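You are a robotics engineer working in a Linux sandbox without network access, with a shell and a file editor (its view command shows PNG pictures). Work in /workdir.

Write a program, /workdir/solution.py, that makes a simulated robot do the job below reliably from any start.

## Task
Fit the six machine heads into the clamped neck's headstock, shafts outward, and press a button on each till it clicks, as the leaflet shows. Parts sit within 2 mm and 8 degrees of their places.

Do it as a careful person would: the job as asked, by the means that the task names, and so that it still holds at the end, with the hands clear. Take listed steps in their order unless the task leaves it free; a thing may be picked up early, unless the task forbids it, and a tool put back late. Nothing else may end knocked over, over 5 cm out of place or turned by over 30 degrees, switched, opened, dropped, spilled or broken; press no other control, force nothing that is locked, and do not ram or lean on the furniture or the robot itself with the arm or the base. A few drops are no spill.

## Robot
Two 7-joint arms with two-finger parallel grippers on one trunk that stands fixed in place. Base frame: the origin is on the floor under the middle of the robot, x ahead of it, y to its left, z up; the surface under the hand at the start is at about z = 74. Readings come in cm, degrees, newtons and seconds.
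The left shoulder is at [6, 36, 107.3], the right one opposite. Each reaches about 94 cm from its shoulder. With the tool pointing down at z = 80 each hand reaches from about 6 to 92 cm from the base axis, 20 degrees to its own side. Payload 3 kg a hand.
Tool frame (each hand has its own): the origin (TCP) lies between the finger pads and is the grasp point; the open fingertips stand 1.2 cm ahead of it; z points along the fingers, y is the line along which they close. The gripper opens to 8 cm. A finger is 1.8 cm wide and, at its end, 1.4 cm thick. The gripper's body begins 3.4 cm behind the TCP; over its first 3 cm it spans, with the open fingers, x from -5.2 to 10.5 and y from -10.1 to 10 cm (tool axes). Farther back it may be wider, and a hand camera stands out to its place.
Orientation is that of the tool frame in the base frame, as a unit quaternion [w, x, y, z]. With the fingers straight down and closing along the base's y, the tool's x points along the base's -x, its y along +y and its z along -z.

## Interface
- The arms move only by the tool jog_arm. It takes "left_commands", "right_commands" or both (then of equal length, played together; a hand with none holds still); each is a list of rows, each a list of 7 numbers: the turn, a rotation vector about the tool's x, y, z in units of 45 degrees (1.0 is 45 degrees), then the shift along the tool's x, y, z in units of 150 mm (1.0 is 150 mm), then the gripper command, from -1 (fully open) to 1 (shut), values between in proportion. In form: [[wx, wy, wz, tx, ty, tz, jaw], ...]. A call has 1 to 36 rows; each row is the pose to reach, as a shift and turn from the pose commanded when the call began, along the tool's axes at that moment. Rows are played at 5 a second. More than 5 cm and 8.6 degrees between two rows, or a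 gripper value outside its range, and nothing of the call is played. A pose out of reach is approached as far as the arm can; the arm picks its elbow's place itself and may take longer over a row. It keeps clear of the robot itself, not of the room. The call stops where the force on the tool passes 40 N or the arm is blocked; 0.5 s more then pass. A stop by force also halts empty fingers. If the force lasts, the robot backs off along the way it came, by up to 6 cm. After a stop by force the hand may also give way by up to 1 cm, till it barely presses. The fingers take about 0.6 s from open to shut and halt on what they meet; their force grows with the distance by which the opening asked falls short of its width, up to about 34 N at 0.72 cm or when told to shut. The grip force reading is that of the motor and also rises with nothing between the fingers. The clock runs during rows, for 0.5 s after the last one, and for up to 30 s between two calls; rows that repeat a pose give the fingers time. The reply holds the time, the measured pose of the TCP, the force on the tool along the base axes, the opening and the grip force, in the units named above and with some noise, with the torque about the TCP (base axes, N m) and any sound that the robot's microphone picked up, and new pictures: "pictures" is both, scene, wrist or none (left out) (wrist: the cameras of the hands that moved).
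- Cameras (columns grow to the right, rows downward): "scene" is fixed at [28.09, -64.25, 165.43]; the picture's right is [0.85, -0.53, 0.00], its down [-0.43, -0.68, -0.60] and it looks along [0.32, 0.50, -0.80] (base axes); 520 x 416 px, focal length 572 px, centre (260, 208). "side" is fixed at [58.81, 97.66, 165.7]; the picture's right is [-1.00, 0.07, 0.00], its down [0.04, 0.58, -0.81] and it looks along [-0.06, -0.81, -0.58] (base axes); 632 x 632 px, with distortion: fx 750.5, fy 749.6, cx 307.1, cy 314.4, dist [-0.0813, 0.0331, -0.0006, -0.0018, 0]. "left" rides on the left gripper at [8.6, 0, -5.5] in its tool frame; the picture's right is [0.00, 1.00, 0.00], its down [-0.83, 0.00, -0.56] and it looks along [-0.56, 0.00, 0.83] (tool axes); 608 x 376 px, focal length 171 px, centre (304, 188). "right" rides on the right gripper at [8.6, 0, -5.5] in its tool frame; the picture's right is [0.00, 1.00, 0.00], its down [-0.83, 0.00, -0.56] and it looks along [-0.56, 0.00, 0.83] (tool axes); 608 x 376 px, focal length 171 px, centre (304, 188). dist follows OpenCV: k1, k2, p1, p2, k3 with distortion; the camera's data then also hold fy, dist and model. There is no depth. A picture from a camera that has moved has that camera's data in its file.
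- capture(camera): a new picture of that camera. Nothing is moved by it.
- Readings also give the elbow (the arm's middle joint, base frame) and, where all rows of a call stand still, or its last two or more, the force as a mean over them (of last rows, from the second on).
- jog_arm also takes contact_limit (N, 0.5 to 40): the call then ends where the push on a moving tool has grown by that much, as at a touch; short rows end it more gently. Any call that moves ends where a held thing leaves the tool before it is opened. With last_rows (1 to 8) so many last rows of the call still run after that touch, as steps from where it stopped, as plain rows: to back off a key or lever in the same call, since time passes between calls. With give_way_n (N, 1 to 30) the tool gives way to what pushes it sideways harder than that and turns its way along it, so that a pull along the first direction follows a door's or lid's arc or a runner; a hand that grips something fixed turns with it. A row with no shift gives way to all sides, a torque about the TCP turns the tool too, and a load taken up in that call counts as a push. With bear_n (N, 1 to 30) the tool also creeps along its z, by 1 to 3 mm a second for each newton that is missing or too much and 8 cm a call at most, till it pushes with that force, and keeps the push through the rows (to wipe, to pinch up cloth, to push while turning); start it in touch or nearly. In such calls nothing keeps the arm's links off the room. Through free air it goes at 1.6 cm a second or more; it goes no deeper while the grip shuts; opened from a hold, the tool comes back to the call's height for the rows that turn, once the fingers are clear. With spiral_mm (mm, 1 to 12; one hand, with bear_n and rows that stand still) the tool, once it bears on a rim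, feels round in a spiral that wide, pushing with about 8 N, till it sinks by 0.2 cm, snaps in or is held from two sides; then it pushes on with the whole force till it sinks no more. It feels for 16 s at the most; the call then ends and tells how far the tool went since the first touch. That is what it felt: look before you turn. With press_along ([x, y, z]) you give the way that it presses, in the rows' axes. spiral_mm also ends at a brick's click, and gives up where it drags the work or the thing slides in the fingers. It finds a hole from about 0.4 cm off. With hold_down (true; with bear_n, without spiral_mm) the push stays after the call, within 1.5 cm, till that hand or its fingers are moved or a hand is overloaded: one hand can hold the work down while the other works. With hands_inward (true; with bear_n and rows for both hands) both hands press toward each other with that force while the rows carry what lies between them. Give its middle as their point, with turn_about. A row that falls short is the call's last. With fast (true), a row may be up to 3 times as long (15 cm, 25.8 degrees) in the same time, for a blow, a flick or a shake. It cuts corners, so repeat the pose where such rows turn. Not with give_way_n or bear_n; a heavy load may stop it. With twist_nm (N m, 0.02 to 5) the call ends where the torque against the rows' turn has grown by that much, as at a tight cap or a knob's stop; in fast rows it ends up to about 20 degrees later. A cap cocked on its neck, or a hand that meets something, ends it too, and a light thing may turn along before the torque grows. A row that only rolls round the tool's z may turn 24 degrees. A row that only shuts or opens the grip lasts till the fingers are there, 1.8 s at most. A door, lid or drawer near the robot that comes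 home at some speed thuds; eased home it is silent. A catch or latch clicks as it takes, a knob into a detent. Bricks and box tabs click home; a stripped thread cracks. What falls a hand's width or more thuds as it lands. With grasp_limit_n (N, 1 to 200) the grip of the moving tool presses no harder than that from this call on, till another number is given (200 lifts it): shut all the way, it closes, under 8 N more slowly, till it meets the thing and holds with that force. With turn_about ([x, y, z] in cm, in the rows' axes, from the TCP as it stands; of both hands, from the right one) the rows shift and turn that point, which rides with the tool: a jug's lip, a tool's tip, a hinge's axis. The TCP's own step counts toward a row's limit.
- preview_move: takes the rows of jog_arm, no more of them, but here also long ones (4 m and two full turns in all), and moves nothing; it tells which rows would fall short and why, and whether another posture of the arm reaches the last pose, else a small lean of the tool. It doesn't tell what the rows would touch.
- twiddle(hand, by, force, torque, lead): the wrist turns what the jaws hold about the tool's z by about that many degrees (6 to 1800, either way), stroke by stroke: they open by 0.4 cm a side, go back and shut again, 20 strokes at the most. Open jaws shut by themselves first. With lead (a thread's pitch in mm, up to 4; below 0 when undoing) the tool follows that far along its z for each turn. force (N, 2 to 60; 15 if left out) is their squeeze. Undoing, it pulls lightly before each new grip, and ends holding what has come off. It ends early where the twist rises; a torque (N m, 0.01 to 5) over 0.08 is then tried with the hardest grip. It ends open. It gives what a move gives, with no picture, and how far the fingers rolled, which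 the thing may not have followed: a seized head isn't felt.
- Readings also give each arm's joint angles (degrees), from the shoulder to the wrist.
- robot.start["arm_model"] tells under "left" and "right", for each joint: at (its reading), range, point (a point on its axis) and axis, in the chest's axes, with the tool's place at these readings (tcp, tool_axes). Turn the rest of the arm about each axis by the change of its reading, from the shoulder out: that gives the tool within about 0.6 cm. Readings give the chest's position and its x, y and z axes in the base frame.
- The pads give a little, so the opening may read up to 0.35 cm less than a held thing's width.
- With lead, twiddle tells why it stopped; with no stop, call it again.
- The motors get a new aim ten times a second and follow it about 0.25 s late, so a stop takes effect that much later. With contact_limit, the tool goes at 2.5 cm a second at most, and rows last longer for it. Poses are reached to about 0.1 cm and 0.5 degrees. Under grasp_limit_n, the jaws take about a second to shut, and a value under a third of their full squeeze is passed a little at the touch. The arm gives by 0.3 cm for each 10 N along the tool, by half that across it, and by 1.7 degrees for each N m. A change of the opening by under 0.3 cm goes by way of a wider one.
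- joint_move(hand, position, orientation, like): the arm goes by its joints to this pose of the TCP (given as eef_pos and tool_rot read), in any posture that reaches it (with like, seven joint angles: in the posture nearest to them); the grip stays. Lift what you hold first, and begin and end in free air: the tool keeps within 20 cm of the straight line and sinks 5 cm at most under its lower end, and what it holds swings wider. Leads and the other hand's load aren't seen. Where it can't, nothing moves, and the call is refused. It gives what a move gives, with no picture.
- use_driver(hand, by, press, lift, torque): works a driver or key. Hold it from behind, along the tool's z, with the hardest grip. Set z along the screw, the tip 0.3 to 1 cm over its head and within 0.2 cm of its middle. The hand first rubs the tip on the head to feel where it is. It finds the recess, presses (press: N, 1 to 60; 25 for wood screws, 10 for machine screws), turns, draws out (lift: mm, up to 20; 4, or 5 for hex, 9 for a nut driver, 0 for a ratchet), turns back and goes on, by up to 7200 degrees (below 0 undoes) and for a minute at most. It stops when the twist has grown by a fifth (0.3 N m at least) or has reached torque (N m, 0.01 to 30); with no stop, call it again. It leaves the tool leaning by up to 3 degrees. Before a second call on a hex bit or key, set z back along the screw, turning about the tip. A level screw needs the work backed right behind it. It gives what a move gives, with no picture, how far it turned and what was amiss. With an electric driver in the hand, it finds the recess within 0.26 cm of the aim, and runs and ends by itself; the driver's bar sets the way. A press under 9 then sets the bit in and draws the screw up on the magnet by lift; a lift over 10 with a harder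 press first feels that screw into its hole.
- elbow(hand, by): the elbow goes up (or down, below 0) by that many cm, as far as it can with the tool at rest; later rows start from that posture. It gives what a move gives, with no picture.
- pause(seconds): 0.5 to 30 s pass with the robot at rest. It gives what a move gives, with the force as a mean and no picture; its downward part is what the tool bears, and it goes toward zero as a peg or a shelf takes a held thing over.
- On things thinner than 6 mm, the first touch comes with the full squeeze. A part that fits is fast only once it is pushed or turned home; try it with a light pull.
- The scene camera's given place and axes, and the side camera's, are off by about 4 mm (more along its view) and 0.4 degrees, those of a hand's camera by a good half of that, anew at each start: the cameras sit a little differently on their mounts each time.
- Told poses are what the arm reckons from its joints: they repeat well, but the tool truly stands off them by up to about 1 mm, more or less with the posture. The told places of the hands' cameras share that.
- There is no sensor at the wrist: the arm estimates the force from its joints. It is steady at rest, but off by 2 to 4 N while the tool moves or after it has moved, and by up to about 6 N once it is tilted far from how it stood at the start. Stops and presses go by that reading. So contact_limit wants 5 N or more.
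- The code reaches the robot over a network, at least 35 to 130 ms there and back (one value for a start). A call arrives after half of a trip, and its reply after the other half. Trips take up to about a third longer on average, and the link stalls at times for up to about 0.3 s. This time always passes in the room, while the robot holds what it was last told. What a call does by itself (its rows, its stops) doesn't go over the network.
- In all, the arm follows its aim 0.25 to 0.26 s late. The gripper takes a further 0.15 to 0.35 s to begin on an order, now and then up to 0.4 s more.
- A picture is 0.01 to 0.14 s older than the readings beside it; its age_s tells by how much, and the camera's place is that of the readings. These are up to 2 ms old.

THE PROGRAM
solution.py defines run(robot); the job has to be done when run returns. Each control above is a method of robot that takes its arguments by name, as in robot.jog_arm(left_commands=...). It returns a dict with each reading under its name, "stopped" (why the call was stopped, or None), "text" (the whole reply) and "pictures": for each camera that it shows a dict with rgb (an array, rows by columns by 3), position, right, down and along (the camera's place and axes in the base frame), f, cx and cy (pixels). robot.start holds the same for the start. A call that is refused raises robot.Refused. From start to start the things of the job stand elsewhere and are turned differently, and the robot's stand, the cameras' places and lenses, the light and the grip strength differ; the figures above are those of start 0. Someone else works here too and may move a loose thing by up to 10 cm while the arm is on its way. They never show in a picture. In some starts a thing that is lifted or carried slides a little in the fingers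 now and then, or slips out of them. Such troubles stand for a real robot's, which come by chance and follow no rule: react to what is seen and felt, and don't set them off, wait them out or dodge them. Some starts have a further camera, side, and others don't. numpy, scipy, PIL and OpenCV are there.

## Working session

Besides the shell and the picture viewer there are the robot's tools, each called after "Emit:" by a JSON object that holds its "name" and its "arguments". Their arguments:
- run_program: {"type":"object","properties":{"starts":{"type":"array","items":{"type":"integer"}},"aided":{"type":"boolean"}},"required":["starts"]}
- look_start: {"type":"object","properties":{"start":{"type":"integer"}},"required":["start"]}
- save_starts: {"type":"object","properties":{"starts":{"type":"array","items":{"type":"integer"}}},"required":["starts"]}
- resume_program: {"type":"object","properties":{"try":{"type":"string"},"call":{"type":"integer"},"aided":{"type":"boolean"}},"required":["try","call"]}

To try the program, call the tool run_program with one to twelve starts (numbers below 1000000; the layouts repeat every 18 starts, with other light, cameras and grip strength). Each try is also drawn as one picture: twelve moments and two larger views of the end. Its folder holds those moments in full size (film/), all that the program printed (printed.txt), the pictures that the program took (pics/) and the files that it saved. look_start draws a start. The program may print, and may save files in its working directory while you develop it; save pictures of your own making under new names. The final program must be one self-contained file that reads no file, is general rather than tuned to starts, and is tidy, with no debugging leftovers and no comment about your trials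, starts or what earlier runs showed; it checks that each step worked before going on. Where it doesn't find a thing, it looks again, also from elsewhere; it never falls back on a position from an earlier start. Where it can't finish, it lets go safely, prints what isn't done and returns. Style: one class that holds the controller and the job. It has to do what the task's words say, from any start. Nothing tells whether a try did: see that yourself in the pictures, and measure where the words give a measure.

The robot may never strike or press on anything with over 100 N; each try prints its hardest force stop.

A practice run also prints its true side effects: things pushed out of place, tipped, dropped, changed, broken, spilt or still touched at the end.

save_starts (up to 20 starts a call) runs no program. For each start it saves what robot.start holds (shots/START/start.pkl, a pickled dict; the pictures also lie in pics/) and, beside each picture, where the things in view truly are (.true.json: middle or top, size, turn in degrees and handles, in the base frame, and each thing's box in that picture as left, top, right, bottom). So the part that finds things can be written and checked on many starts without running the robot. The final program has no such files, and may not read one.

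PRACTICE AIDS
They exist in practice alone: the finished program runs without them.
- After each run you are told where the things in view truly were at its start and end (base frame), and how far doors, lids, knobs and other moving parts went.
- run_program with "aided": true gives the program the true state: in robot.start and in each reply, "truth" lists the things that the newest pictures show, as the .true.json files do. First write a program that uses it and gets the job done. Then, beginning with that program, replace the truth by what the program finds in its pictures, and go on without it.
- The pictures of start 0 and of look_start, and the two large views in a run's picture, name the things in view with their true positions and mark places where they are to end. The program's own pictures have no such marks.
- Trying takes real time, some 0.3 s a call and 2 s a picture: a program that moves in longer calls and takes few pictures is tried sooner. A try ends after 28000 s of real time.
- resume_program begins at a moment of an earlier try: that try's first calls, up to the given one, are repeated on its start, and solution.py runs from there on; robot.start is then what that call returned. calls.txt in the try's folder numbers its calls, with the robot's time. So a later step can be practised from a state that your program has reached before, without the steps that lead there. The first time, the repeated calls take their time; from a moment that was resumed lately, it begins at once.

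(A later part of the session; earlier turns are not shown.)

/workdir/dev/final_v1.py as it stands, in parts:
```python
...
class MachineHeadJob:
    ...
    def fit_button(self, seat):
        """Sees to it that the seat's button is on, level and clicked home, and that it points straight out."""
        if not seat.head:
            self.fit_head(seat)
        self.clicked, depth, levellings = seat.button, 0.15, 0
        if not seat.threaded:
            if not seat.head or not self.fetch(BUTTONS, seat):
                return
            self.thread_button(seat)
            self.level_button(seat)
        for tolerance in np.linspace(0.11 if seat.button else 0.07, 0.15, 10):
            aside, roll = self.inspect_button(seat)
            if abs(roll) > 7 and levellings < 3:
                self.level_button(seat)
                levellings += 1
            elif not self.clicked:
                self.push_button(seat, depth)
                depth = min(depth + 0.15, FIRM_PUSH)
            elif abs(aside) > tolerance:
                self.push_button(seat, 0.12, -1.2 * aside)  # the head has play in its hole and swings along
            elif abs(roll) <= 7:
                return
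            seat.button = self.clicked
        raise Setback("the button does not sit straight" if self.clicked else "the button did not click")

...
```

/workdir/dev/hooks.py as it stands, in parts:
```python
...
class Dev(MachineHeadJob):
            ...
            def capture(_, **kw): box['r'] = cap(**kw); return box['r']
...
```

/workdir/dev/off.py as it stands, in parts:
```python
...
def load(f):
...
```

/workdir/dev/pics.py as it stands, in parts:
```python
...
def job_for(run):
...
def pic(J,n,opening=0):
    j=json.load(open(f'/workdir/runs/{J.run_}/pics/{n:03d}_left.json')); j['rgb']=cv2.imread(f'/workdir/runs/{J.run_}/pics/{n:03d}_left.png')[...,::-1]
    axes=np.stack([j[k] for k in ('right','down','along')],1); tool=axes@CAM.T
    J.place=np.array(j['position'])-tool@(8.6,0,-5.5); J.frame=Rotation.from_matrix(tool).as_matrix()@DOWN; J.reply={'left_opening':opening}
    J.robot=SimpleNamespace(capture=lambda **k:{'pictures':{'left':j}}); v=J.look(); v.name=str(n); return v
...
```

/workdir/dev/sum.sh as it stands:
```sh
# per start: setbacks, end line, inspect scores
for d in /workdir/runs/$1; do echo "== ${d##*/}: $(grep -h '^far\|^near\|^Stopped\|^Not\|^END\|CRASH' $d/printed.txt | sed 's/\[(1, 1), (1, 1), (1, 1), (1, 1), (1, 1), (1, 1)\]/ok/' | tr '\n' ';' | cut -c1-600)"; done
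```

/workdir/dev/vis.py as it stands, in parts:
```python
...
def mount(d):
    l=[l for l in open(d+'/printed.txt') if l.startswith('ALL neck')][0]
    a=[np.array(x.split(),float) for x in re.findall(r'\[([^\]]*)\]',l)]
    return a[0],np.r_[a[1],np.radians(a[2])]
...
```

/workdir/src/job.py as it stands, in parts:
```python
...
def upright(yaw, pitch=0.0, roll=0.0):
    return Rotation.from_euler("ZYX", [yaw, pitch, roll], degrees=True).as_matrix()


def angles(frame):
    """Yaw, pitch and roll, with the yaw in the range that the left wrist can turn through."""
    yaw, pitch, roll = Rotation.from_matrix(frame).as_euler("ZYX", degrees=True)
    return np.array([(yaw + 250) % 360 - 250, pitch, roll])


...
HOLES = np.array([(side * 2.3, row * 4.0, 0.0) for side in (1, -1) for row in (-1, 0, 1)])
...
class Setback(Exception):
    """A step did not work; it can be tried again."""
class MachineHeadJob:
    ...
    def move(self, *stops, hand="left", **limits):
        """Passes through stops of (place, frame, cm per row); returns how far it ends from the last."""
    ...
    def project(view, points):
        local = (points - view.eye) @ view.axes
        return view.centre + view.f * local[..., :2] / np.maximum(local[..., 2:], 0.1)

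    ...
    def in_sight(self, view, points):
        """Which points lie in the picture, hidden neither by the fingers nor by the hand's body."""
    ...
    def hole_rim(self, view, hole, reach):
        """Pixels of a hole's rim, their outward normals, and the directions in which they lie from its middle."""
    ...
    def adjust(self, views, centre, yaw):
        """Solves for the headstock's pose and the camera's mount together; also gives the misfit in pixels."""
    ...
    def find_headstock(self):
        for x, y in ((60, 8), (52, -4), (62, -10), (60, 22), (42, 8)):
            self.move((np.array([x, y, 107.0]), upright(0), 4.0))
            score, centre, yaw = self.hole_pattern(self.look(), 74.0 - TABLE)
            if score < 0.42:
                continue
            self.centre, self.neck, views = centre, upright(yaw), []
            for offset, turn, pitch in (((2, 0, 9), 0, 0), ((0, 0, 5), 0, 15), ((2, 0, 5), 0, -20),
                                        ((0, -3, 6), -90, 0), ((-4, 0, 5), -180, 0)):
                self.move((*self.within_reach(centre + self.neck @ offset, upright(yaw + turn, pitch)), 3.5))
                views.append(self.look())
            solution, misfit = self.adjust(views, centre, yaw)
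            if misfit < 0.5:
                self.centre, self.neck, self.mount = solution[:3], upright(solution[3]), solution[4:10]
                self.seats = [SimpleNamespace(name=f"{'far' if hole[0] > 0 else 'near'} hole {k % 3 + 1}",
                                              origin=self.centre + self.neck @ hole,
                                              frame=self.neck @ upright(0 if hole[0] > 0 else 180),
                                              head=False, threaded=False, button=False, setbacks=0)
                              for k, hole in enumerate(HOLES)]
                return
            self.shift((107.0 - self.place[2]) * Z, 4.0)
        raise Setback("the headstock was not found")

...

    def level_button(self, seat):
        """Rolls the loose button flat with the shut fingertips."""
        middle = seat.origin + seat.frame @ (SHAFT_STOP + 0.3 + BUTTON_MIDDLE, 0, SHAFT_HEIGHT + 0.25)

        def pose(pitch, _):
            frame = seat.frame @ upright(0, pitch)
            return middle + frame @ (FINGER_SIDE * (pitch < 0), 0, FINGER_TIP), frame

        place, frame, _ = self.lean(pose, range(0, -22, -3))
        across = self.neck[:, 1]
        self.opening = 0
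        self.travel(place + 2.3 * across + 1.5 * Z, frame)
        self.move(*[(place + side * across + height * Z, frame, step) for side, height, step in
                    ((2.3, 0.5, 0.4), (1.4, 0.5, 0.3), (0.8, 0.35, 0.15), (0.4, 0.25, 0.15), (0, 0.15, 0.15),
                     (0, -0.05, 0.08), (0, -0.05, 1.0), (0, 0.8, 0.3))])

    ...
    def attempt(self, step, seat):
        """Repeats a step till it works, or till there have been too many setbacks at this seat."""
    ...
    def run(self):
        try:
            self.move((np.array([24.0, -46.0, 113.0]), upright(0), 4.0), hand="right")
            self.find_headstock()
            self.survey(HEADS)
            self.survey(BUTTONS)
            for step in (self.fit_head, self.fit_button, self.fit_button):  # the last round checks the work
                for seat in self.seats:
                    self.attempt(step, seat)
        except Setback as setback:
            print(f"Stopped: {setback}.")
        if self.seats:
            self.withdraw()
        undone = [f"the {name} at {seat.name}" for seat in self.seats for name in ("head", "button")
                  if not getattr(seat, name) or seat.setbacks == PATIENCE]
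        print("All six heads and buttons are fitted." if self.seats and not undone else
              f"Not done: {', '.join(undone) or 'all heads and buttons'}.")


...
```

```bash
cd /workdir && cp src/job.py solution.py; for s in 71 63; do echo == $s; grep  '^STEP fit_button\|SHAFT\|LOOSENED\|^far\|^near\|^Not\|^All\|EXAMINE\|STRAYFIT\|SEIZED\|SURVEY\|heard' runs/047_start$s/printed.txt | sed 's/array//g; s/^\(  j[0-9]* t[0-9]* [a-z_<]*\).*\(heard[^]]*\).*/\1 \2/' | cut -c1-170 | head -110; done
```

```text
== 71
SURVEY head block [50.44 13.59 77.25] -32 [[44.4, 11.1], [47.2, 15.6], [50.0, 20.0], [50.3, 7.6], [53.0, 12.1], [55.8, 16.5]]
SURVEY button block [67.94  6.68 75.85] -94 [[65.7, 13.2], [65.3, 8.1], [65.0, 2.9], [70.7, 12.9], [70.6, 7.8], [70.4, 2.6]]
STEP fit_button far hole 1 call 121
  SHAFT far hole 1 [0.71] [-0.09 -5.07] [(([ 3.59, -0.14,  0.65]), 88.0, 91, [80.4, 81.4])]
  j144 t236 push_button<fit_button heard: snap'
  SHAFT far hole 1 [0.72] [-0.08 -5.09] [(([ 3.39, -0.14,  0.65]), 89.0, 90, [80.4, 81.5])]
  SHAFT far hole 1 [0.72] [-0.04 -5.09] [(([ 3.39, -0.04,  0.65]), 90.0, 90, [80.4, 81.5])]
STEP fit_button far hole 2 call 153
  SHAFT far hole 2 [0.69] [  0.08 -26.91] [(([3.6 , 0.06, 0.65]), 91.0, 90, [80.0, 81.8])]
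  j178 t292 push_button<fit_button heard: snap'
  SHAFT far hole 2 [0.74] [  0.1  -25.54] [(([3.4 , 0.06, 0.65]), 92.0, 90, [80.1, 81.8])]
LOOSENED True [(([ 3.5 , -0.14,  0.65]), 89.0, 90, [79.8, 82.1])]
far hole 2: the button is not level
  SHAFT far hole 2 [0.75] [ -0.07 -83.38] [(([ 3.5 , -0.14,  0.65]), 89.0, 90, [79.8, 82.1])]
  j196 t320 shift<loosen_button heard: pop'
LOOSENED False [(([3.8 , 0.05, 0.65]), 96.0, 90, [79.8, 82.0])]
far hole 2: the button is not level
  SHAFT far hole 2 [0.76] [  0.06 -85.3 ] [(([3.8 , 0.05, 0.65]), 96.0, 90, [79.8, 82.0])]
  SHAFT far hole 2 [0.72] [0.04 0.59] [(([3.8 , 0.05, 0.65]), 90.0, 91, [80.5, 81.3])]
  j208 t343 push_button<fit_button heard: snap'
  SHAFT far hole 2 [0.74] [0.03 1.01] [(([3.4 , 0.06, 0.65]), 91.0, 90, [80.5, 81.4])]
STEP fit_button far hole 3 call 211
  SHAFT far hole 3 [0.68] [-0.12 -1.02] [(([ 3.62, -0.14,  0.65]), 88.0, 91, [80.5, 81.3])]
  j236 t391 push_button<fit_button heard: snap'
  SHAFT far hole 3 [0.75] [-0.09 -0.46] [(([ 3.42, -0.14,  0.65]), 89.0, 90, [80.5, 81.4])]
  SHAFT far hole 3 [0.75] [ 0.05 -0.25] [(([ 3.42, -0.04,  0.65]), 91.0, 90, [80.5, 81.4])]
STEP fit_button near hole 1 call 245
  SHAFT near hole 1 [0.72] [-0.08 13.95] [(([ 3.61, -0.1 ,  0.65]), 89.0, 91, [80.3, 81.5])]
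  j269 t446 push_button<fit_button heard: snap'
  SHAFT near hole 1 [0.77] [-0.09 13.96] [(([ 3.41, -0.1 ,  0.65]), 89.0, 90, [80.4, 81.5])]
  j277 t457 shift<loosen_button heard: pop'
LOOSENED False [(([ 3.71, -0.1 ,  0.65]), 90.0, 91, [80.3, 81.5])]
near hole 1: the button is not level
  SHAFT near hole 1 [0.76] [-0.02 10.9 ] [(([ 3.71, -0.1 ,  0.65]), 90.0, 91, [80.3, 81.5])]
  SHAFT near hole 1 [0.75] [-0.03 -1.65] [(([ 3.71, -0.  ,  0.65]), 90.0, 90, [80.5, 81.3])]
  j290 t481 push_button<fit_button heard: snap'
  SHAFT near hole 1 [0.77] [ 0.04 -0.5 ] [(([ 3.41, -0.  ,  0.65]), 91.0, 90, [80.5, 81.4])]
STEP fit_button near hole 2 call 293
  SHAFT near hole 2 [0.73] [ 0.05 43.71] [(([3.6 , 0.1 , 0.65]), 90.0, 90, [79.9, 82.0])]
  j318 t527 push_button<fit_button heard: snap'
  SHAFT near hole 2 [0.75] [ 0.08 45.76] [(([3.4 , 0.1 , 0.65]), 91.0, 90, [79.9, 82.0])]
  j326 t538 shift<loosen_button heard: pop'
LOOSENED False [(([ 3.8 , -0.  ,  0.65]), 1.0, 96, [79.7, 82.1])]
near hole 2: the button is not level
  SHAFT near hole 2 [0.78] [ 0.   89.62] [(([ 3.8 , -0.  ,  0.65]), 1.0, 96, [79.7, 82.1])]
  SHAFT near hole 2 [0.74] [-0.03  3.19] [(([ 3.8 , -0.  ,  0.65]), 86.0, 94, [80.4, 81.4])]
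  j339 t561 push_button<fit_button heard: snap'
  SHAFT near hole 2 [0.78] [-0.03  0.33] [(([ 3.4 , -0.  ,  0.65]), 90.0, 90, [80.5, 81.4])]
STEP fit_button near hole 3 call 342
  SHAFT near hole 3 [0.72] [-0.04 13.98] [(([ 3.58, -0.1 ,  0.65]), 90.0, 91, [80.3, 81.5])]
  j367 t608 push_button<fit_button heard: snap'
  SHAFT near hole 3 [0.77] [-0.02 13.98] [(([ 3.38, -0.1 ,  0.65]), 89.0, 90, [80.4, 81.5])]
  j376 t620 set_fingers<loosen_button heard: pop'
LOOSENED False [(([3.78, 0.1 , 0.65]), 91.0, 90, [80.3, 81.5])]
near hole 3: the button is not level
  SHAFT near hole 3 [0.77] [ 0.13 11.42] [(([3.78, 0.1 , 0.65]), 91.0, 90, [80.3, 81.5])]
LOOSENED True [(([3.98, 0.1 , 0.55]), 91.0, 101, [80.0, 81.5])]
near hole 3: the button is not level
  SHAFT near hole 3 [0.67] [0.09 6.13] [(([3.98, 0.1 , 0.55]), 91.0, 101, [80.0, 81.5])]
STEP fit_button far hole 1 call 390
  SHAFT far hole 1 [0.73] [-0.01 -1.92] [(([ 3.39, -0.04,  0.65]), 90.0, 90, [80.4, 81.5])]
STEP fit_button far hole 2 call 393
  SHAFT far hole 2 [0.74] [ 0.04 -0.36] [(([3.4 , 0.06, 0.65]), 91.0, 90, [80.5, 81.4])]
STEP fit_button far hole 3 call 395
  SHAFT far hole 3 [0.74] [ 0.04 -1.32] [(([ 3.42, -0.04,  0.65]), 91.0, 90, [80.5, 81.4])]
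STEP fit_button near hole 1 call 397
  SHAFT near hole 1 [0.76] [ 0.04 -1.26] [(([ 3.41, -0.  ,  0.65]), 91.0, 90, [80.5, 81.4])]
STEP fit_button near hole 2 call 400
  SHAFT near hole 2 [0.77] [0.27 0.87] [(([3.4 , 0.3 , 0.65]), 94.0, 90, [80.5, 81.4])]
  SHAFT near hole 2 [0.75] [0.11 2.14] [(([3.4 , 0.1 , 0.65]), 91.0, 90, [80.5, 81.4])]
STEP fit_button near hole 3 call 408
  SHAFT near hole 3 [0.68] [0.09 9.44] [(([3.98, 0.1 , 0.55]), 91.0, 101, [80.0, 81.5])]
LOOSENED True []
near hole 3: the button is not level
  SHAFT none [0.01, 0.08, 0.14, 0.12, 0.13, 0.13, 0.19, 0.18, 0.17, 0.09, 0.08, 0.16, 0.14, 0.13, 0.12, 0.14, 0.1, 0.15]
near hole 3: the button is not on the shaft
EXAMINE button [-9.54  5.29 -5.73] call 434
  STRAYFIT True 0.82 [-9.84  6.51 -5.65] [-75.   6. -92.] | est-true [-0.03  0.01  0.1 ] yaw 1 tilt 90 span 0.8
  SEIZED [105.  49.   0.] 2.11
  SHAFT near hole 3 [0.74] [-0.02 -1.14] [(([ 3.58, -0.  ,  0.65]), -90.0, 90, [80.5, 81.3])]
  j477 t812 push_button<fit_button heard: snap'
  SHAFT near hole 3 [0.77] [-0.01 -0.78] [(([ 3.38, -0.  ,  0.65]), -90.0, 90, [80.5, 81.4])]
All six heads and buttons are fitted.
== 63
SURVEY head block [57.39 12.89 77.12] -29 [[51.5, 10.2], [54.1, 14.8], [56.6, 19.3], [57.5, 7.0], [60.0, 11.5], [62.6, 16.0]]
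SURVEY button block [79.59 19.   75.72] -102 [[77.2, 20.7], [78.2, 25.8], [76.0, 15.7], [82.2, 19.7], [83.3, 24.8], [81.5, 14.5]]
STEP fit_button far hole 1 call 124
  SHAFT far hole 1 [0.56] [ 0.05 -4.39] [(([3.55, 0.01, 0.78]), 90.0, 91, [80.4, 81.5])]
  j149 t244 push_button<fit_button heard: snap'
  SHAFT far hole 1 [0.59] [ 0.06 -3.56] [(([3.35, 0.01, 0.78]), 91.0, 90, [80.4, 81.5])]
STEP fit_button far hole 2 call 152
  SHAFT far hole 2 [0.68] [  0.04 -20.29] [(([3.66, 0.01, 0.78]), 91.0, 90, [80.1, 81.7])]
  j177 t292 push_button<fit_button heard: snap'
  SHAFT far hole 2 [0.71] [  0.06 -20.44] [(([3.36, 0.01, 0.78]), 92.0, 90, [80.2, 81.7])]
LOOSENED True [(([ 3.46, -0.09,  0.78]), 89.0, 90, [80.2, 81.7])]
far hole 2: the button is not level
  SHAFT far hole 2 [0.71] [ -0.08 -19.45] [(([ 3.46, -0.09,  0.78]), 89.0, 90, [80.2, 81.7])]
  j195 t319 shift<loosen_button heard: pop'
LOOSENED False [(([3.66, 0.01, 0.78]), 91.0, 90, [80.1, 81.7])]
far hole 2: the button is not level
  SHAFT far hole 2 [0.7] [  0.02 -20.78] [(([3.66, 0.01, 0.78]), 91.0, 90, [80.1, 81.7])]
  SHAFT far hole 2 [0.7] [0.03 1.27] [(([ 3.66, -0.09,  0.78]), 90.0, 90, [80.5, 81.3])]
  j208 t343 push_button<fit_button heard: snap'
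  SHAFT far hole 2 [0.69] [-0.01  0.03] [(([ 3.36, -0.09,  0.78]), 90.0, 90, [80.5, 81.4])]
STEP fit_button far hole 3 call 211
  SHAFT far hole 3 [0.68] [0.03 1.55] [(([ 3.67, -0.09,  0.78]), 90.0, 90, [80.5, 81.3])]
  j236 t393 push_button<fit_button heard: snap'
  SHAFT far hole 3 [0.74] [ 0.01 -0.52] [(([ 3.37, -0.09,  0.78]), 90.0, 90, [80.5, 81.4])]
STEP fit_button near hole 1 call 239
  SHAFT near hole 1 [0.69] [-0.2   4.03] [(([ 3.65, -0.14,  0.78]), 88.0, 91, [80.4, 81.5])]
  j264 t441 push_button<fit_button heard: snap'
  SHAFT near hole 1 [0.76] [-0.2  13.95] [(([ 3.45, -0.14,  0.78]), 87.0, 90, [80.4, 81.5])]
near hole 1: the fingers missed the part
  SHAFT near hole 1 [0.19, 0.24, 0.15] [0.52 0.  ] [(([ 3.45, -1.14,  0.58]), 71.0, 98, [80.1, 81.2])]
  SHAFT near hole 1 [0.22, 0.18, 0.17] [0.13 0.  ] [(([ 3.25, -1.53,  0.58]), 65.0, 98, [80.1, 81.3])]
  SHAFT near hole 1 [0.23, 0.15, 0.14] [0.15 0.  ] [(([ 3.25, -1.53,  0.58]), 64.0, 97, [80.1, 81.3])]
  SHAFT near hole 1 [0.16, 0.16, 0.17] [-0.02  0.  ] [(([ 3.25, -1.63,  0.58]), 62.0, 97, [80.2, 81.3])]
STEP fit_button near hole 2 call 329
near hole 2: the button does not go on to the shaft
near hole 2: the button is no longer where it was
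SURVEY button block [79.59 19.   75.72] -102 []
EXAMINE button [-6.1  -2.19  0.24] call 422
  STRAYFIT True 0.75 [-4.74 -3.33  0.64] [-194.   10.  -96.] | est-true [-0.04 -0.1  -0.03] yaw 0 tilt 98 span 1.1
  SEIZED [-84.  28.  -0.] 1.59
near hole 2: the button is no longer where it was
EXAMINE button [-3.11  7.53 -5.94] call 448
  STRAYFIT False 0.43 [-3.84  8.25 -7.1 ] [ 103.  -80. -105.] | est-true [ 6.61  8.25 -6.79] yaw -77 tilt 90 span 0.9
EXAMINE button [10.06 15.38 -2.85] call 454
  STRAYFIT True 0.70 [10.46 16.47 -3.72] [ -96.    3. -172.] | est-true [-0.09  0.05  0.04] yaw -82 tilt 90 span 2.2
  SEIZED [84. -0.  0.] 0.76
near hole 2: the button is no longer where it was
EXAMINE button [12.83 24.74 -3.79] call 482
  STRAYFIT True 0.78 [13.08 26.04 -3.87] [-98.   4. -91.] | est-true [-0.06  0.   -0.04] yaw 1 tilt 90 span 0.8
  SEIZED [-8. -0. -0.] 2.16
near hole 2: the button is no longer where it was
EXAMINE button [-14.01  19.5   -1.86] call 516
  STRAYFIT False 0.40 [-13.58  18.92  -2.85] [-126.  -84.   83.] | est-true [-0.28 -1.62  0.06] yaw 62 tilt 87 span 2.3
EXAMINE button [-12.99  15.21  -4.8 ] call 526
  STRAYFIT False 0.35 [-11.92  15.39  -5.67] [-173.  -53.   36.] | est-true [-0.44  0.79 -2.27] yaw 41 tilt 90 span 0.8
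EXAMINE button [-3.18  7.55 -5.93] call 536
  STRAYFIT False 0.43 [-3.9   8.18 -7.07] [  98.  -79. -100.] | est-true [-8.82 -8.07 -3.48] yaw -48 tilt 90 span 0.8
near hole 2: no fallen button can be had
STEP fit_button near hole 3 call 550
SURVEY button block [79.59 19.   75.72] -102 []
EXAMINE button [-14.39  14.4   -2.99] call 574
  STRAYFIT True 0.70 [-13.48  15.43  -1.37] [-124.   38.   90.] | est-true [-0.07 -0.   -0.12] yaw 1 tilt 125 span 1.9
  SEIZED [56. -0.  0.] 2.14
near hole 3: the button is no longer where it was
EXAMINE button [-14.04  19.47  -1.86] call 608
  STRAYFIT False 0.41 [-13.4   18.63  -3.8 ] [-208.  -79.  -13.] | est-true [ 1.46 -0.43 -0.89] yaw -20 tilt 87 span 2.3
EXAMINE button [-12.98  15.24  -4.83] call 618
  STRAYFIT False 0.37 [-11.96  15.44  -5.52] [-181.  -52.   40.] | est-true [-0.49  0.59 -2.13] yaw 33 tilt 90 span 0.8
EXAMINE button [-2.88  7.37 -6.14] call 628
  STRAYFIT False 0.41 [-3.84  8.25 -7.04] [-249.  -81. -112.] | est-true [-10.38  -5.95  -3.43] yaw -35 tilt 90 span 0.8
near hole 3: no fallen button can be had
STEP fit_button far hole 1 call 642
  SHAFT far hole 1 [0.59] [-0.31 -4.16] [(([ 3.35, -0.39,  0.78]), 86.0, 90, [80.4, 81.5])]
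  SHAFT far hole 1 [0.59] [-0.03 -4.46] [(([ 3.35, -0.09,  0.78]), 90.0, 90, [80.4, 81.5])]
STEP fit_button far hole 2 call 652
  SHAFT far hole 2 [0.68] [0.01 0.44] [(([ 3.36, -0.09,  0.78]), 90.0, 90, [80.5, 81.4])]
STEP fit_button far hole 3 call 654
  SHAFT far hole 3 [0.72] [-0.01 -2.24] [(([ 3.37, -0.09,  0.78]), 90.0, 90, [80.5, 81.4])]
STEP fit_button near hole 1 call 656
  SHAFT none [0.09, 0.1, 0.04, 0.06, 0.06, 0.07, 0.05, 0.04, 0.02, 0.04, 0.05, 0.04, 0.04, 0.04, 0.06, 0.04, 0.05, 0.04]
near hole 1: the button is not on the shaft
EXAMINE button [-13.82  19.56  -1.94] call 673
  STRAYFIT False 0.41 [-13.79  18.92  -4.01] [-51. -81.  10.] | est-true [-1.62 -0.22 -1.11] yaw -43 tilt 87 span 2.3
EXAMINE button [21.12 27.33 -3.9 ] call 683
  STRAYFIT False 0.45 [21.99 28.82 -5.36] [-115.  -77.  126.] | est-true [-29.21   4.34  -5.06] yaw 65 tilt 90 span 0.9
EXAMINE button [-11.98  16.88  -1.12] call 697
  STRAYFIT True 0.62 [-13.35  18.45  -1.93] [-41.  -3. 177.] | est-true [-0.07  0.05 -0.04] yaw -33 tilt 87 span 2.3
near hole 1: the fingers met something on their way down
EXAMINE button [21.12 27.32 -3.89] call 718
  STRAYFIT False 0.42 [22.51 28.55 -3.17] [-170.   55.  161.] | est-true [-20.14 -21.42  -4.85] yaw 10 tilt 90 span 0.9
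EXAMINE button [-12.94  15.28  -4.66] call 732
  STRAYFIT False 0.43 [-11.9   15.6   -5.52] [-137.  -53.   10.] | est-true [ 0.03  1.08 -2.12] yaw 77 tilt 90 span 0.8
near hole 1: no fallen button can be had
STEP fit_button near hole 2 call 750
SURVEY button block [79.59 19.   75.72] -102 []
EXAMINE button [-13.81  13.5   -2.04] call 774
  STRAYFIT True 0.72 [-13.65  15.3   -1.61] [-119.   30.   90.] | est-true [-0.01 -0.01 -0.13] yaw -0 tilt 117 span 1.7
  SEIZED [60.  0.  0.] 2.12
near hole 2: the fingers met something on their way down
EXAMINE button [-14.12  19.43  -1.76] call 819
  STRAYFIT False 0.41 [-13.63  18.94  -2.91] [-121.  -84.   80.] | est-true [-0.31 -1.58  0.01] yaw 65 tilt 87 span 2.3
EXAMINE button [-12.97  15.19  -4.85] call 829
  STRAYFIT False 0.33 [-13.24  17.02  -5.81] [-133.  -70.    9.] | est-true [-0.3  -0.83 -2.26] yaw 81 tilt 90 span 0.8
EXAMINE button [-3.21  7.5  -5.87] call 839
  STRAYFIT False 0.44 [-3.49  7.36 -4.72] [-221.   43.   37.] | est-true [10.    3.36 -6.25] yaw -41 tilt 90 span 0.9
near hole 2: no fallen button can be had
STEP fit_button near hole 3 call 853
SURVEY button block [79.59 19.   75.72] -102 []
EXAMINE button [-12.99  18.17  -1.35] call 877
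  STRAYFIT True 0.62 [-13.39  18.47  -1.86] [-39.  -1. 176.] | est-true [-0.04 -0.01 -0.02] yaw -33 tilt 87 span 2.3
```

```bash
cd /workdir/dev && python3 - <<'EOF'
import glob,re,numpy as np
rows=[]
for f in sorted(sum((glob.glob(f'/workdir/runs/{g}_*/printed.txt') for g in ('029','031','038','044','046','047')),[])):
    t=open(f).read()
    n=[l for l in t.split('\n') if l.startswith('NECK')][-1]
    v=np.array(re.findall(r'-?\d+\.?\d*',n),float)
    first={}
    for m in re.finditer(r'  SHAFT (\w+ hole \d) \[.*?\] \[\s*(\S+)\s+(\S+)\s*\]',t): first.setdefault(m[1],abs(float(m[3])))
    rows.append((v[2],v[0]%5,v[6],v[10],v[11],np.mean(list(first.values())),f.split('/')[-2]))
rows.sort()
z=np.array([r[0] for r in rows]); print(len(z),z.mean().round(3),z.std().round(3))
for r in rows[:5]+rows[-8:]: print(np.round(r[:-1],2),r[-1])
EOF
cat > z1.py <<'EOF'
from pics import *
for r in sorted(glob.glob('/workdir/runs/045_*')):
    J=job_for(r.split('/')[-1]); print(r[-7:],J.centre,J.mount[:3],np.degrees(J.mount[3:]))
EOF
python3 z1.py
```

```text
48 80.201 0.051
[ 8.007e+01  7.100e-01 -1.000e-02  4.800e-01  1.800e-01  5.200e-01] 029_start26
[8.008e+01 6.500e-01 6.000e-02 4.800e-01 1.700e-01 9.200e-01] 038_start54
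[80.11  0.55  0.15  0.45  0.28  1.11] 031_start46
[ 8.012e+01  7.400e-01 -3.000e-02  4.700e-01  2.100e-01  7.560e+00] 047_start63
[80.13  0.73  0.36  0.47  0.24  1.31] 031_start42
[80.25  0.7   0.44  0.49  0.14 17.44] 047_start71
[80.25  0.74 -0.16  0.49  0.1   1.1 ] 029_start25
[8.025e+01 7.400e-01 1.000e-02 4.800e-01 1.600e-01 6.400e-01] 044_start1025
[ 8.026e+01  7.000e-01 -7.000e-02  4.900e-01  1.100e-01  6.900e-01] 029_start29
[80.26  0.76  0.53  0.49  0.11  1.38] 044_start1040
[ 8.029e+01  7.400e-01 -1.000e-02  4.900e-01  1.000e-01  6.400e-01] 038_start57
[80.31  0.67  0.17  0.48  0.18  0.63] 031_start47
[80.32  0.76 -0.3   0.48  0.11  1.95] 038_start55
start60 [ 60.67 -17.    80.2 ] [-0.29 -0.21  0.13] [ 0.23  0.38 -0.11]
start61 [60.66 -7.06 80.22] [-0.03 -0.15  0.07] [0.21 0.23 0.04]
start62 [65.7  -1.99 80.29] [ 0.11  0.21 -0.15] [ 0.34  0.26 -0.49]
start63 [70.74 -1.92 80.14] [ 0.14  0.01 -0.05] [ 0.35 -0.3  -0.17]
start64 [60.72 -6.94 80.14] [-0.14 -0.06  0.03] [-0.04  0.21 -0.3 ]
start65 [ 65.74 -12.03  80.2 ] [-0.   -0.33 -0.28] [-0.22  0.16 -0.17]
start66 [65.66 -6.98 80.14] [ 0.02 -0.08  0.32] [-0.48  0.17 -0.54]
start67 [60.7  -7.02 80.3 ] [-0.02  0.   -0.04] [ 0.07 -0.02 -0.05]
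start68 [65.63 -7.01 80.21] [-0.34 -0.09 -0.18] [-0.    0.26  0.2 ]
start69 [60.76 -1.91 80.37] [0.07 0.03 0.59] [-0.03 -0.05 -0.14]
start70 [60.64 -7.   80.17] [-0.    0.11  0.15] [-0.21  0.2  -0.31]
start71 [ 60.68 -12.    80.45] [0.19 0.26 0.27] [ 0.51 -0.53  0.3 ]
```

```bash
cd /workdir/dev && cat > z2.py <<'EOF'
from pics import *
for r in ('045_start71','046_start71','047_start71','045_start69','045_start61'):
    J=job_for(r); print(r,J.centre,J.mount[:3],np.degrees(J.mount[3:]))
    for n in J.ns[1:6]:
        v=pic(J,n,8); j=json.load(open(f'/workdir/runs/{r}/pics/{n:03d}_left.json'))
        H=J.centre+HOLES@J.neck.T
        rims=[(h,*J.hole_rim(v,h,2)) for h in H if J.in_sight(v,h+1.2*np.array([X,-X,Y,-Y])).all()]
        def res(d):
            return np.concatenate([((J.project(v,h+d+.485*s)-p)*nr).sum(1) for h,p,nr,s in rims])
        o=least_squares(res,np.zeros(3),loss='soft_l1',f_scale=.3)
        print('  ',n,'age',j['age_s'],j['position'],angles(J.frame).round(1),len(rims),'shift',o.x,'med',np.median(abs(res(0*X))).round(2))
    for drop in range(5):
        x,m=J.adjust([pic(J,n,8) for k,n in enumerate(J.ns[1:6]) if k!=drop],J.centre,0.); print('     without',drop,x[:3],round(m,2))
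EOF
python3 z2.py
```

```text
045_start71 [ 60.68 -12.    80.45] [0.19 0.26 0.27] [ 0.51 -0.53  0.3 ]
   6 age 0.108 [54.1, -12.11, 94.81] [-0.  -0.   0.1] 6 shift [ 0.03 -0.01  0.08] med 0.45
   8 age 0.12 [53.63, -12.1, 92.68] [-0.1 14.7 -0.1] 6 shift [-0.01 -0.   -0.06] med 0.33
   11 age 0.107 [52.74, -12.14, 87.47] [  0.3 -19.9  -0. ] 6 shift [-0.05  0.    0.04] med 0.23
   13 age 0.102 [59.92, -5.97, 91.96] [-90.    0.2   0.1] 6 shift [ 0.01 -0.01 -0.01] med 0.14
   16 age 0.118 [65.16, -12.09, 90.62] [-180.     0.     0.1] 6 shift [0.01 0.01 0.03] med 0.14
     without 0 [ 60.67 -12.    80.42] 0.17
     without 1 [ 60.71 -11.99  80.2 ] 0.13
     without 2 [ 60.71 -11.99  80.82] 0.14
     without 3 [ 60.67 -11.99  80.48] 0.24
     without 4 [ 60.68 -12.01  80.48] 0.23
046_start71 [ 60.7  -11.99  80.2 ] [0.14 0.04 0.48] [ 0.21 -0.33  0.13]
   6 age 0.1 [54.02, -12.09, 94.6] [-0.  -0.   0.1] 6 shift [ 0.02 -0.01 -0.01] med 0.13
   8 age 0.112 [53.76, -12.07, 92.68] [-0.1 14.9  0. ] 6 shift [ 0.01  0.   -0.02] med 0.09
   11 age 0.123 [52.7, -12.2, 87.52] [  0.2 -19.8   0.1] 6 shift [-0.01  0.    0.01] med 0.14
   13 age 0.114 [59.91, -5.84, 91.86] [-90.1  -0.1   0.4] 6 shift [-0.    0.01  0.02] med 0.1
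   16 age 0.097 [65.1, -12.14, 90.73] [-180.    -0.1   -0.1] 6 shift [ 0. -0.  0.] med 0.12
     without 0 [ 60.7  -11.99  80.19] 0.1
     without 1 [ 60.71 -11.99  80.14] 0.1
     without 2 [ 60.7  -12.    80.25] 0.1
     without 3 [ 60.7  -11.99  80.19] 0.11
     without 4 [ 60.7  -11.99  80.2 ] 0.11
047_start71 [ 60.7  -11.98  80.25] [0.1  0.07 0.44] [ 0.24 -0.01 -0.13]
   6 age 0.118 [54.1, -12.11, 94.78] [-0.  -0.   0.1] 6 shift [ 0.01 -0.01  0.03] med 0.15
   8 age 0.106 [53.68, -12.08, 92.73] [-0.  14.8 -0.2] 6 shift [ 0.01  0.01 -0.02] med 0.12
   11 age 0.123 [52.74, -12.28, 87.41] [  0.3 -19.8  -0. ] 6 shift [ 0.    0.   -0.01] med 0.12
   13 age 0.108 [59.85, -5.91, 91.93] [-90.1   0.2   0.1] 6 shift [-0.02  0.01 -0.01] med 0.17
   16 age 0.124 [65.23, -12.15, 90.65] [-180.2   -0.1   -0.1] 6 shift [ 0.01 -0.01  0.03] med 0.16
     without 0 [ 60.69 -11.98  80.24] 0.13
     without 1 [ 60.7  -11.98  80.23] 0.13
     without 2 [ 60.7  -11.99  80.26] 0.14
     without 3 [ 60.7  -11.98  80.23] 0.12
     without 4 [ 60.7  -11.96  80.23] 0.12
045_start69 [60.76 -1.91 80.37] [0.07 0.03 0.59] [-0.03 -0.05 -0.14]
   6 age 0.032 [54.12, -2.21, 94.73] [-0.1 -0.1 -0.3] 6 shift [-0.    0.01 -0.01] med 0.23
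   8 age 0.023 [53.66, -2.24, 92.72] [-0.2 15.1 -0.1] 6 shift [ 0.01  0.   -0.03] med 0.24
   11 age 0.036 [52.73, -2.2, 87.43] [  0.2 -20.1   0.2] 6 shift [-0.01 -0.    0.01] med 0.21
   13 age 0.054 [59.93, 3.91, 91.96] [-90.3   0.2   0.1] 6 shift [-0.   -0.02 -0.04] med 0.29
   16 age 0.049 [65.15, -2.12, 90.67] [-179.8    0.2    0.3] 6 shift [-0.    0.   -0.02] med 0.28
     without 0 [60.77 -1.91 80.37] 0.2
     without 1 [60.76 -1.91 80.38] 0.21
     without 2 [60.76 -1.91 80.35] 0.2
     without 3 [60.77 -1.91 80.37] 0.19
     without 4 [60.75 -1.91 80.36] 0.2
045_start61 [60.66 -7.06 80.22] [-0.03 -0.15  0.07] [0.21 0.23 0.04]
   6 age 0.125 [54.39, -7.3, 94.65] [-0.1 -0.  -0. ] 6 shift [ 0.01 -0.01  0.  ] med 0.14
   8 age 0.104 [53.97, -7.25, 92.75] [ 0.2 14.8  0.1] 6 shift [-0.01 -0.   -0.01] med 0.18
   11 age 0.105 [53.0, -7.27, 87.39] [  0.1 -19.7  -0.4] 6 shift [ 0.    0.   -0.01] med 0.15
   13 age 0.122 [60.27, -1.11, 91.92] [-90.    0.1  -0. ] 6 shift [ 0.01 -0.01  0.01] med 0.19
   16 age 0.109 [65.44, -7.34, 90.69] [-180.4    0.1   -0.1] 6 shift [0.01 0.01 0.03] med 0.17
     without 0 [60.66 -7.06 80.21] 0.16
     without 1 [60.68 -7.06 80.09] 0.15
     without 2 [60.68 -7.07 80.4 ] 0.14
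     without 3 [60.66 -7.06 80.23] 0.15
     without 4 [60.66 -7.08 80.23] 0.15
```

```bash
cd /workdir/dev && python3 - <<'EOF'
import glob,pickle,collections,numpy as np
from types import SimpleNamespace
from scipy.spatial.transform import Rotation
DOWN=np.diag([-1.,1,-1]); CAM=np.array([[0,1,0],[-.8269,0,-.5623],[-.5623,0,.8269]]).T
D=collections.defaultdict(list)
for r in sorted(glob.glob('/workdir/runs/038_*')+glob.glob('/workdir/runs/044_*')):
    rows=[]
    for f in sorted(glob.glob(r+'/v*.pkl')):
        d=pickle.load(open(f,'rb')); tool=d['frame']@DOWN
        n=f.split('/')[-1][:-4]; k=n if 'find_head' in n and n<'v007' else n[5:]
        rows.append((k,tool.T@(d['told'][0]-d['place']),Rotation.from_matrix(tool.T@d['told'][1]@CAM.T).as_rotvec(degrees=True)))
    m=np.median([x[1] for x in rows],0); mr=np.median([x[2] for x in rows],0)
    for k,p,a in rows: D[k].append((np.linalg.norm(p-m),np.linalg.norm(a-mr)))
for k,v in D.items(): print(k,len(v),'cm',np.percentile(np.array(v)[:,0],[50,90,100]).round(3),'deg',np.percentile(np.array(v)[:,1],[50,90,100]).round(2))
EOF
sed -n 1,14p /workdir/runs/045_start71/calls.txt | tr '\n' ';'; echo;  sed -n 1,14p /workdir/runs/046_start71/calls.txt | tr '\n' ';'; grep '^  j' /workdir/runs/046_start71/printed.txt | head -8 | cut -c1-160
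```

```text
v001_find_headstock 20 cm [0.041 0.069 0.073] deg [0.07 0.13 0.18]
v002_find_headstock 20 cm [0.036 0.054 0.074] deg [0.07 0.13 0.16]
v003_find_headstock 20 cm [0.035 0.055 0.062] deg [0.09 0.12 0.16]
v004_find_headstock 20 cm [0.035 0.052 0.064] deg [0.08 0.14 0.16]
v005_find_headstock 20 cm [0.036 0.063 0.082] deg [0.12 0.17 0.21]
v006_find_headstock 20 cm [0.051 0.068 0.076] deg [0.11 0.21 0.25]
sightings 138 cm [0.03  0.048 0.069] deg [0.07 0.12 0.17]
close_look 486 cm [0.038 0.058 0.102] deg [0.09 0.16 0.31]
head_in_hand 120 cm [0.044 0.068 0.089] deg [0.11 0.2  0.33]
head_in_seat 143 cm [0.045 0.066 0.094] deg [0.1  0.18 0.32]
thread_button 129 cm [0.041 0.063 0.09 ] deg [0.1  0.21 0.35]
inspect_button 405 cm [0.041 0.066 0.099] deg [0.1  0.2  0.38]
find_headstock 12 cm [0.028 0.045 0.065] deg [0.06 0.12 0.14]
examine 6 cm [0.036 0.046 0.047] deg [0.08 0.11 0.12]
1 3.2 s jog_arm;2 5.3 s jog_arm;3 5.4 s capture;4 8.0 s jog_arm;5 8.0 s capture;6 9.4 s jog_arm;7 9.5 s capture;8 11.3 s jog_arm;9 11.3 s capture;10 14.7 s jog_arm;11 14.8 s capture;12 18.0 s jog_arm;13 18.0 s capture;14 23.7 s jog_arm;
1 3.2 s jog_arm;2 5.5 s jog_arm;3 5.6 s capture;4 8.3 s jog_arm;5 8.4 s capture;6 9.8 s jog_arm;7 9.8 s capture;8 11.6 s jog_arm;9 11.7 s capture;10 15.1 s jog_arm;11 15.2 s capture;12 18.4 s jog_arm;13 18.4 s capture;14 24.1 s jog_arm;  j1 t3 run<run n13 [ 46.74  30.13 108.97] [0. 0. 0.] F [0.1 0.1 0.7] op 7.99 0.1  
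  j2 t6 find_headstock<run n8 [ 59.96   7.99 107.02] [0. 0. 0.] F [ 1.6 -1.2  1.1] op 7.99 0.0  
  j4 t8 find_headstock<run n9 [ 62.56 -12.11  89.15] [0. 0. 0.] F [ 1.3 -0.2  1. ] op 7.99 0.0  
  j6 t10 find_headstock<run n4 [ 60.6  -12.11  85.2 ] [-0.1 15.1 -0. ] F [ 1.8 -0.9  0.6] op 7.99 0.1  
  j8 t12 find_headstock<run n6 [ 62.61 -12.2   85.27] [  0.2 -19.8  -0. ] F [ 0.5 -0.5  1.5] op 7.99 0.1  
  j10 t15 find_headstock<run n14 [ 59.92 -14.44  86.37] [-90.1  -0.1   0.4] F [ 1.6 -0.2  0.8] op 7.99 0.1  
  j12 t18 find_headstock<run n13 [ 56.54 -12.13  85.27] [-180.    -0.1   -0.1] F [ 0.8 -1.1  0.3] op 7.99 0.1  
  j14 t24 travel<sightings n23 [55.02 11.85 99.59] [-22.5  -0.   -0.2] F [ 0.6 -1.3  1.3] op 7.99 0.1  
```

```bash
cd /workdir && cat > dev/exp11.py <<'EOF'


def run(robot):
    job = MachineHeadJob(robot)
    np.set_printoptions(precision=3, suppress=True, linewidth=200)
    for k, (p, f) in enumerate((((60, 8, 100), upright(0)), ((58, 8, 96), upright(0, 15)), ((60, 8, 96), upright(0, -20)), ((60, 8, 96.3), upright(0, -20)))):
        job.move((np.array(p, float), f, 3.5))
        cam = job.place + job.frame @ DOWN @ (8.6, 0, -5.5)
        print('move', k, job.reply['t'], cam.round(2))
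        for n in range(7):
            if n in (3, 5): robot.pause(seconds=0.5)
            r = robot.capture(camera='left'); c = r['pictures']['left']
            print('   ', r.get('t'), c['position'], c['along'])
EOF
cat src/job.py dev/exp11.py > solution.py
```

```text
(no output)
```

Emit:
{"name": "run_program", "arguments": {"starts": [71], "aided": true}}

```text
start 71: the program ran to its end; ended at 17 s after 40 calls; force stops 0; side effects: none; picture: runs/048_start71/film.png
truly, at the start (base frame, cm): machine head middle [50.8, 19.5, 76.6], turned -122.0 degrees; machine head middle [48.1, 15.0, 76.6], turned -122.0 degrees; machine head middle [45.4, 10.6, 76.6], turned -122.0 degrees; machine head middle [56.6, 15.9, 76.6], turned -122.0 degrees; machine head middle [53.9, 11.5, 76.6], turned -122.0 degrees; machine head middle [51.2, 7.0, 76.6], turned -122.0 degrees; tuning button middle [65.6, 12.0, 76.3], turned -94.0 degrees; tuning button middle [65.2, 6.8, 76.3], turned -94.0 degrees; tuning button middle [64.9, 1.6, 76.3], turned -94.0 degrees; tuning button middle [70.8, 11.6, 76.3], turned -94.0 degrees; tuning button middle [70.4, 6.4, 76.3], turned -94.0 degrees; tuning button middle [70.1, 1.2, 76.3], turned -94.0 degrees; drilled walnut block middle [51.0, 13.2, 75.6], turned -122.0 degrees; leaflet middle [89.0, -5.9, 87.3], turned -90.0 degrees
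truly, at the end (base frame, cm): machine head middle [50.8, 19.5, 76.6], turned -122.0 degrees; machine head middle [48.1, 15.0, 76.6], turned -122.0 degrees; machine head middle [45.4, 10.6, 76.6], turned -122.0 degrees; machine head middle [56.6, 15.9, 76.6], turned -122.0 degrees; machine head middle [53.9, 11.5, 76.6], turned -122.0 degrees; machine head middle [51.2, 7.0, 76.6], turned -122.0 degrees; tuning button middle [65.6, 12.0, 76.3], turned -94.0 degrees; tuning button middle [65.2, 6.8, 76.3], turned -94.0 degrees; tuning button middle [64.9, 1.6, 76.3], turned -94.0 degrees; tuning button middle [70.8, 11.6, 76.3], turned -94.0 degrees; tuning button middle [70.4, 6.4, 76.3], turned -94.0 degrees; tuning button middle [70.1, 1.2, 76.3], turned -94.0 degrees; grooved walnut block middle [67.8, 6.6, 74.9], turned -94.0 degrees; drilled walnut block middle [51.0, 13.2, 75.6], turned -122.0 degrees; leaflet middle [89.0, -5.9, 87.3], turned -90.0 degrees
move 0 2.5 [ 51.39   7.99 105.49]
    None [ 51.46   8.01 105.44] [ 0.562  0.001 -0.827]
    None [ 51.46   8.02 105.44] [ 0.562  0.001 -0.827]
    None [ 51.46   8.03 105.44] [ 0.562  0.001 -0.827]
    None [ 51.45   8.03 105.44] [ 0.562  0.001 -0.827]
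    None [ 51.45   8.03 105.44] [ 0.562  0.001 -0.827]
    None [ 51.45   8.03 105.44] [ 0.562  0.001 -0.827]
    None [ 51.45   8.03 105.44] [ 0.562  0.001 -0.827]
move 1 6.5 [ 51.1    8.06 103.54]
    None [ 51.14   8.08 103.5 ] [ 0.33  -0.    -0.944]
    None [ 51.14   8.08 103.5 ] [ 0.33   0.    -0.944]
    None [ 51.15   8.08 103.49] [ 0.33   0.    -0.944]
    None [ 51.15   8.08 103.49] [ 0.331  0.    -0.944]
    None [ 51.15   8.08 103.49] [ 0.331  0.    -0.944]
    None [ 51.15   8.08 103.49] [ 0.331  0.    -0.944]
    None [ 51.15   8.08 103.49] [ 0.331  0.    -0.944]
move 2 10.8 [49.98  7.89 98.22]
    None [50.06  7.94 98.2 ] [ 0.811  0.003 -0.585]
    None [50.06  7.94 98.2 ] [ 0.811  0.003 -0.585]
    None [50.07  7.94 98.2 ] [ 0.811  0.003 -0.585]
    None [50.07  7.95 98.2 ] [ 0.811  0.003 -0.585]
    None [50.08  7.95 98.2 ] [ 0.811  0.003 -0.585]
    None [50.07  7.95 98.2 ] [ 0.811  0.003 -0.585]
    None [50.07  7.95 98.2 ] [ 0.811  0.003 -0.585]
move 3 14.3 [50.08  8.01 98.54]
    None [50.15  8.03 98.53] [ 0.811  0.002 -0.585]
    None [50.15  8.03 98.53] [ 0.811  0.002 -0.585]
    None [50.15  8.03 98.53] [ 0.811  0.002 -0.585]
    None [50.15  8.03 98.52] [ 0.811  0.003 -0.585]
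    None [50.15  8.03 98.52] [ 0.811  0.003 -0.585]
    None [50.15  8.03 98.53] [ 0.811  0.003 -0.585]
    None [50.15  8.03 98.53] [ 0.811  0.003 -0.585]
```

```bash
cd /workdir && cp src/job.py solution.py
```

```text
(no output)
```

```bash
cd /workdir && cp src/job.py dev/job_loosen.py && cp dev/final_v1.py src/job.py && python3 - <<'EOF'
p='src/job.py'
s=open(p).read()
def sub(a,b):
    global s
    assert s.count(a)==1,a
    s=s.replace(a,b)
sub('''            if abs(roll) > 7 and levellings < 3:
                self.level_button(seat)
                levellings += 1
''','''            if not self.clicked and abs(roll) > 3 and levellings < 3:  # once it is home, it can't be rolled
                levellings += 1
                self.level_button(seat, deeper=0.1 * levellings)
''')
sub('''            elif abs(roll) <= 7:
                return
''','''            elif abs(roll) > 8:
                raise Setback("the button is not level")
            else:
                return
''')
sub('''    def level_button(self, seat):
''','''    def level_button(self, seat, deeper=0.0):
''')
sub('''(0, -0.05, 0.08), (0, -0.05, 1.0), (0, 0.8, 0.3))])''','''(0, -0.05 - deeper, 0.08), (0, -0.05 - deeper, 1.0), (0, 0.8, 0.3))])''')
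sub('''            for offset, turn, pitch in (((2, 0, 9), 0, 0), ((0, 0, 5), 0, 15), ((2, 0, 5), 0, -20),
                                        ((0, -3, 6), -90, 0), ((-4, 0, 5), -180, 0)):
''','''            for offset, turn, pitch in (((2, 0, 9), 0, 0), ((0, 0, 5), 0, 15), ((2, 0, 5), 0, -20),
                                        ((0, -3, 6), -90, 0), ((-4, 0, 5), -180, 0), ((-4, 0, 5), -180, -15),
                                        ((-3, 0, 5), -180, 18)):
''')
sub('''            for step in (self.fit_head, self.fit_button, self.fit_button):  # the last round checks the work
                for seat in self.seats:
                    self.attempt(step, seat)
''','''            for seat in self.seats:
                self.attempt(self.fit_head, seat)
            for _ in range(4):  # a round in which parts were fitted is followed by one that checks them all
                taken = len(self.emptied)
                for seat in self.seats:
                    self.attempt(self.fit_button, seat)
                if len(self.emptied) == taken:
                    break
''')
open(p,'w').write(s)
EOF
awk 'length>120' src/job.py; cp src/job.py solution.py
cat > dev/exp10.py <<'EOF'


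# the headstock's height is put wrong on purpose for the levelling strokes (+0.3, +0.25, -0.2 ...)
class Slant(Dev):
    def level_button(self, seat, deeper=0.0):
        k = [s.name for s in self.seats].index(seat.name)
        print('LEVEL', seat.name, deeper)
        super().level_button(seat, deeper - (0.3, 0.4, -0.3, 0.35, -0.35, 0.25)[k])
def run(robot):
    job = Slant(robot)
    try: job.run()
    except Exception: print('CRASH', _tb.format_exc())
    print('END', [(int(s.head), int(s.button)) for s in job.seats], 't', job.reply['t'])
    print('\n' * 3000)
EOF
cat src/job.py dev/hooks.py dev/exp10.py > solution.py; python3 -B -c "import solution"
```

```text
(no output)
```

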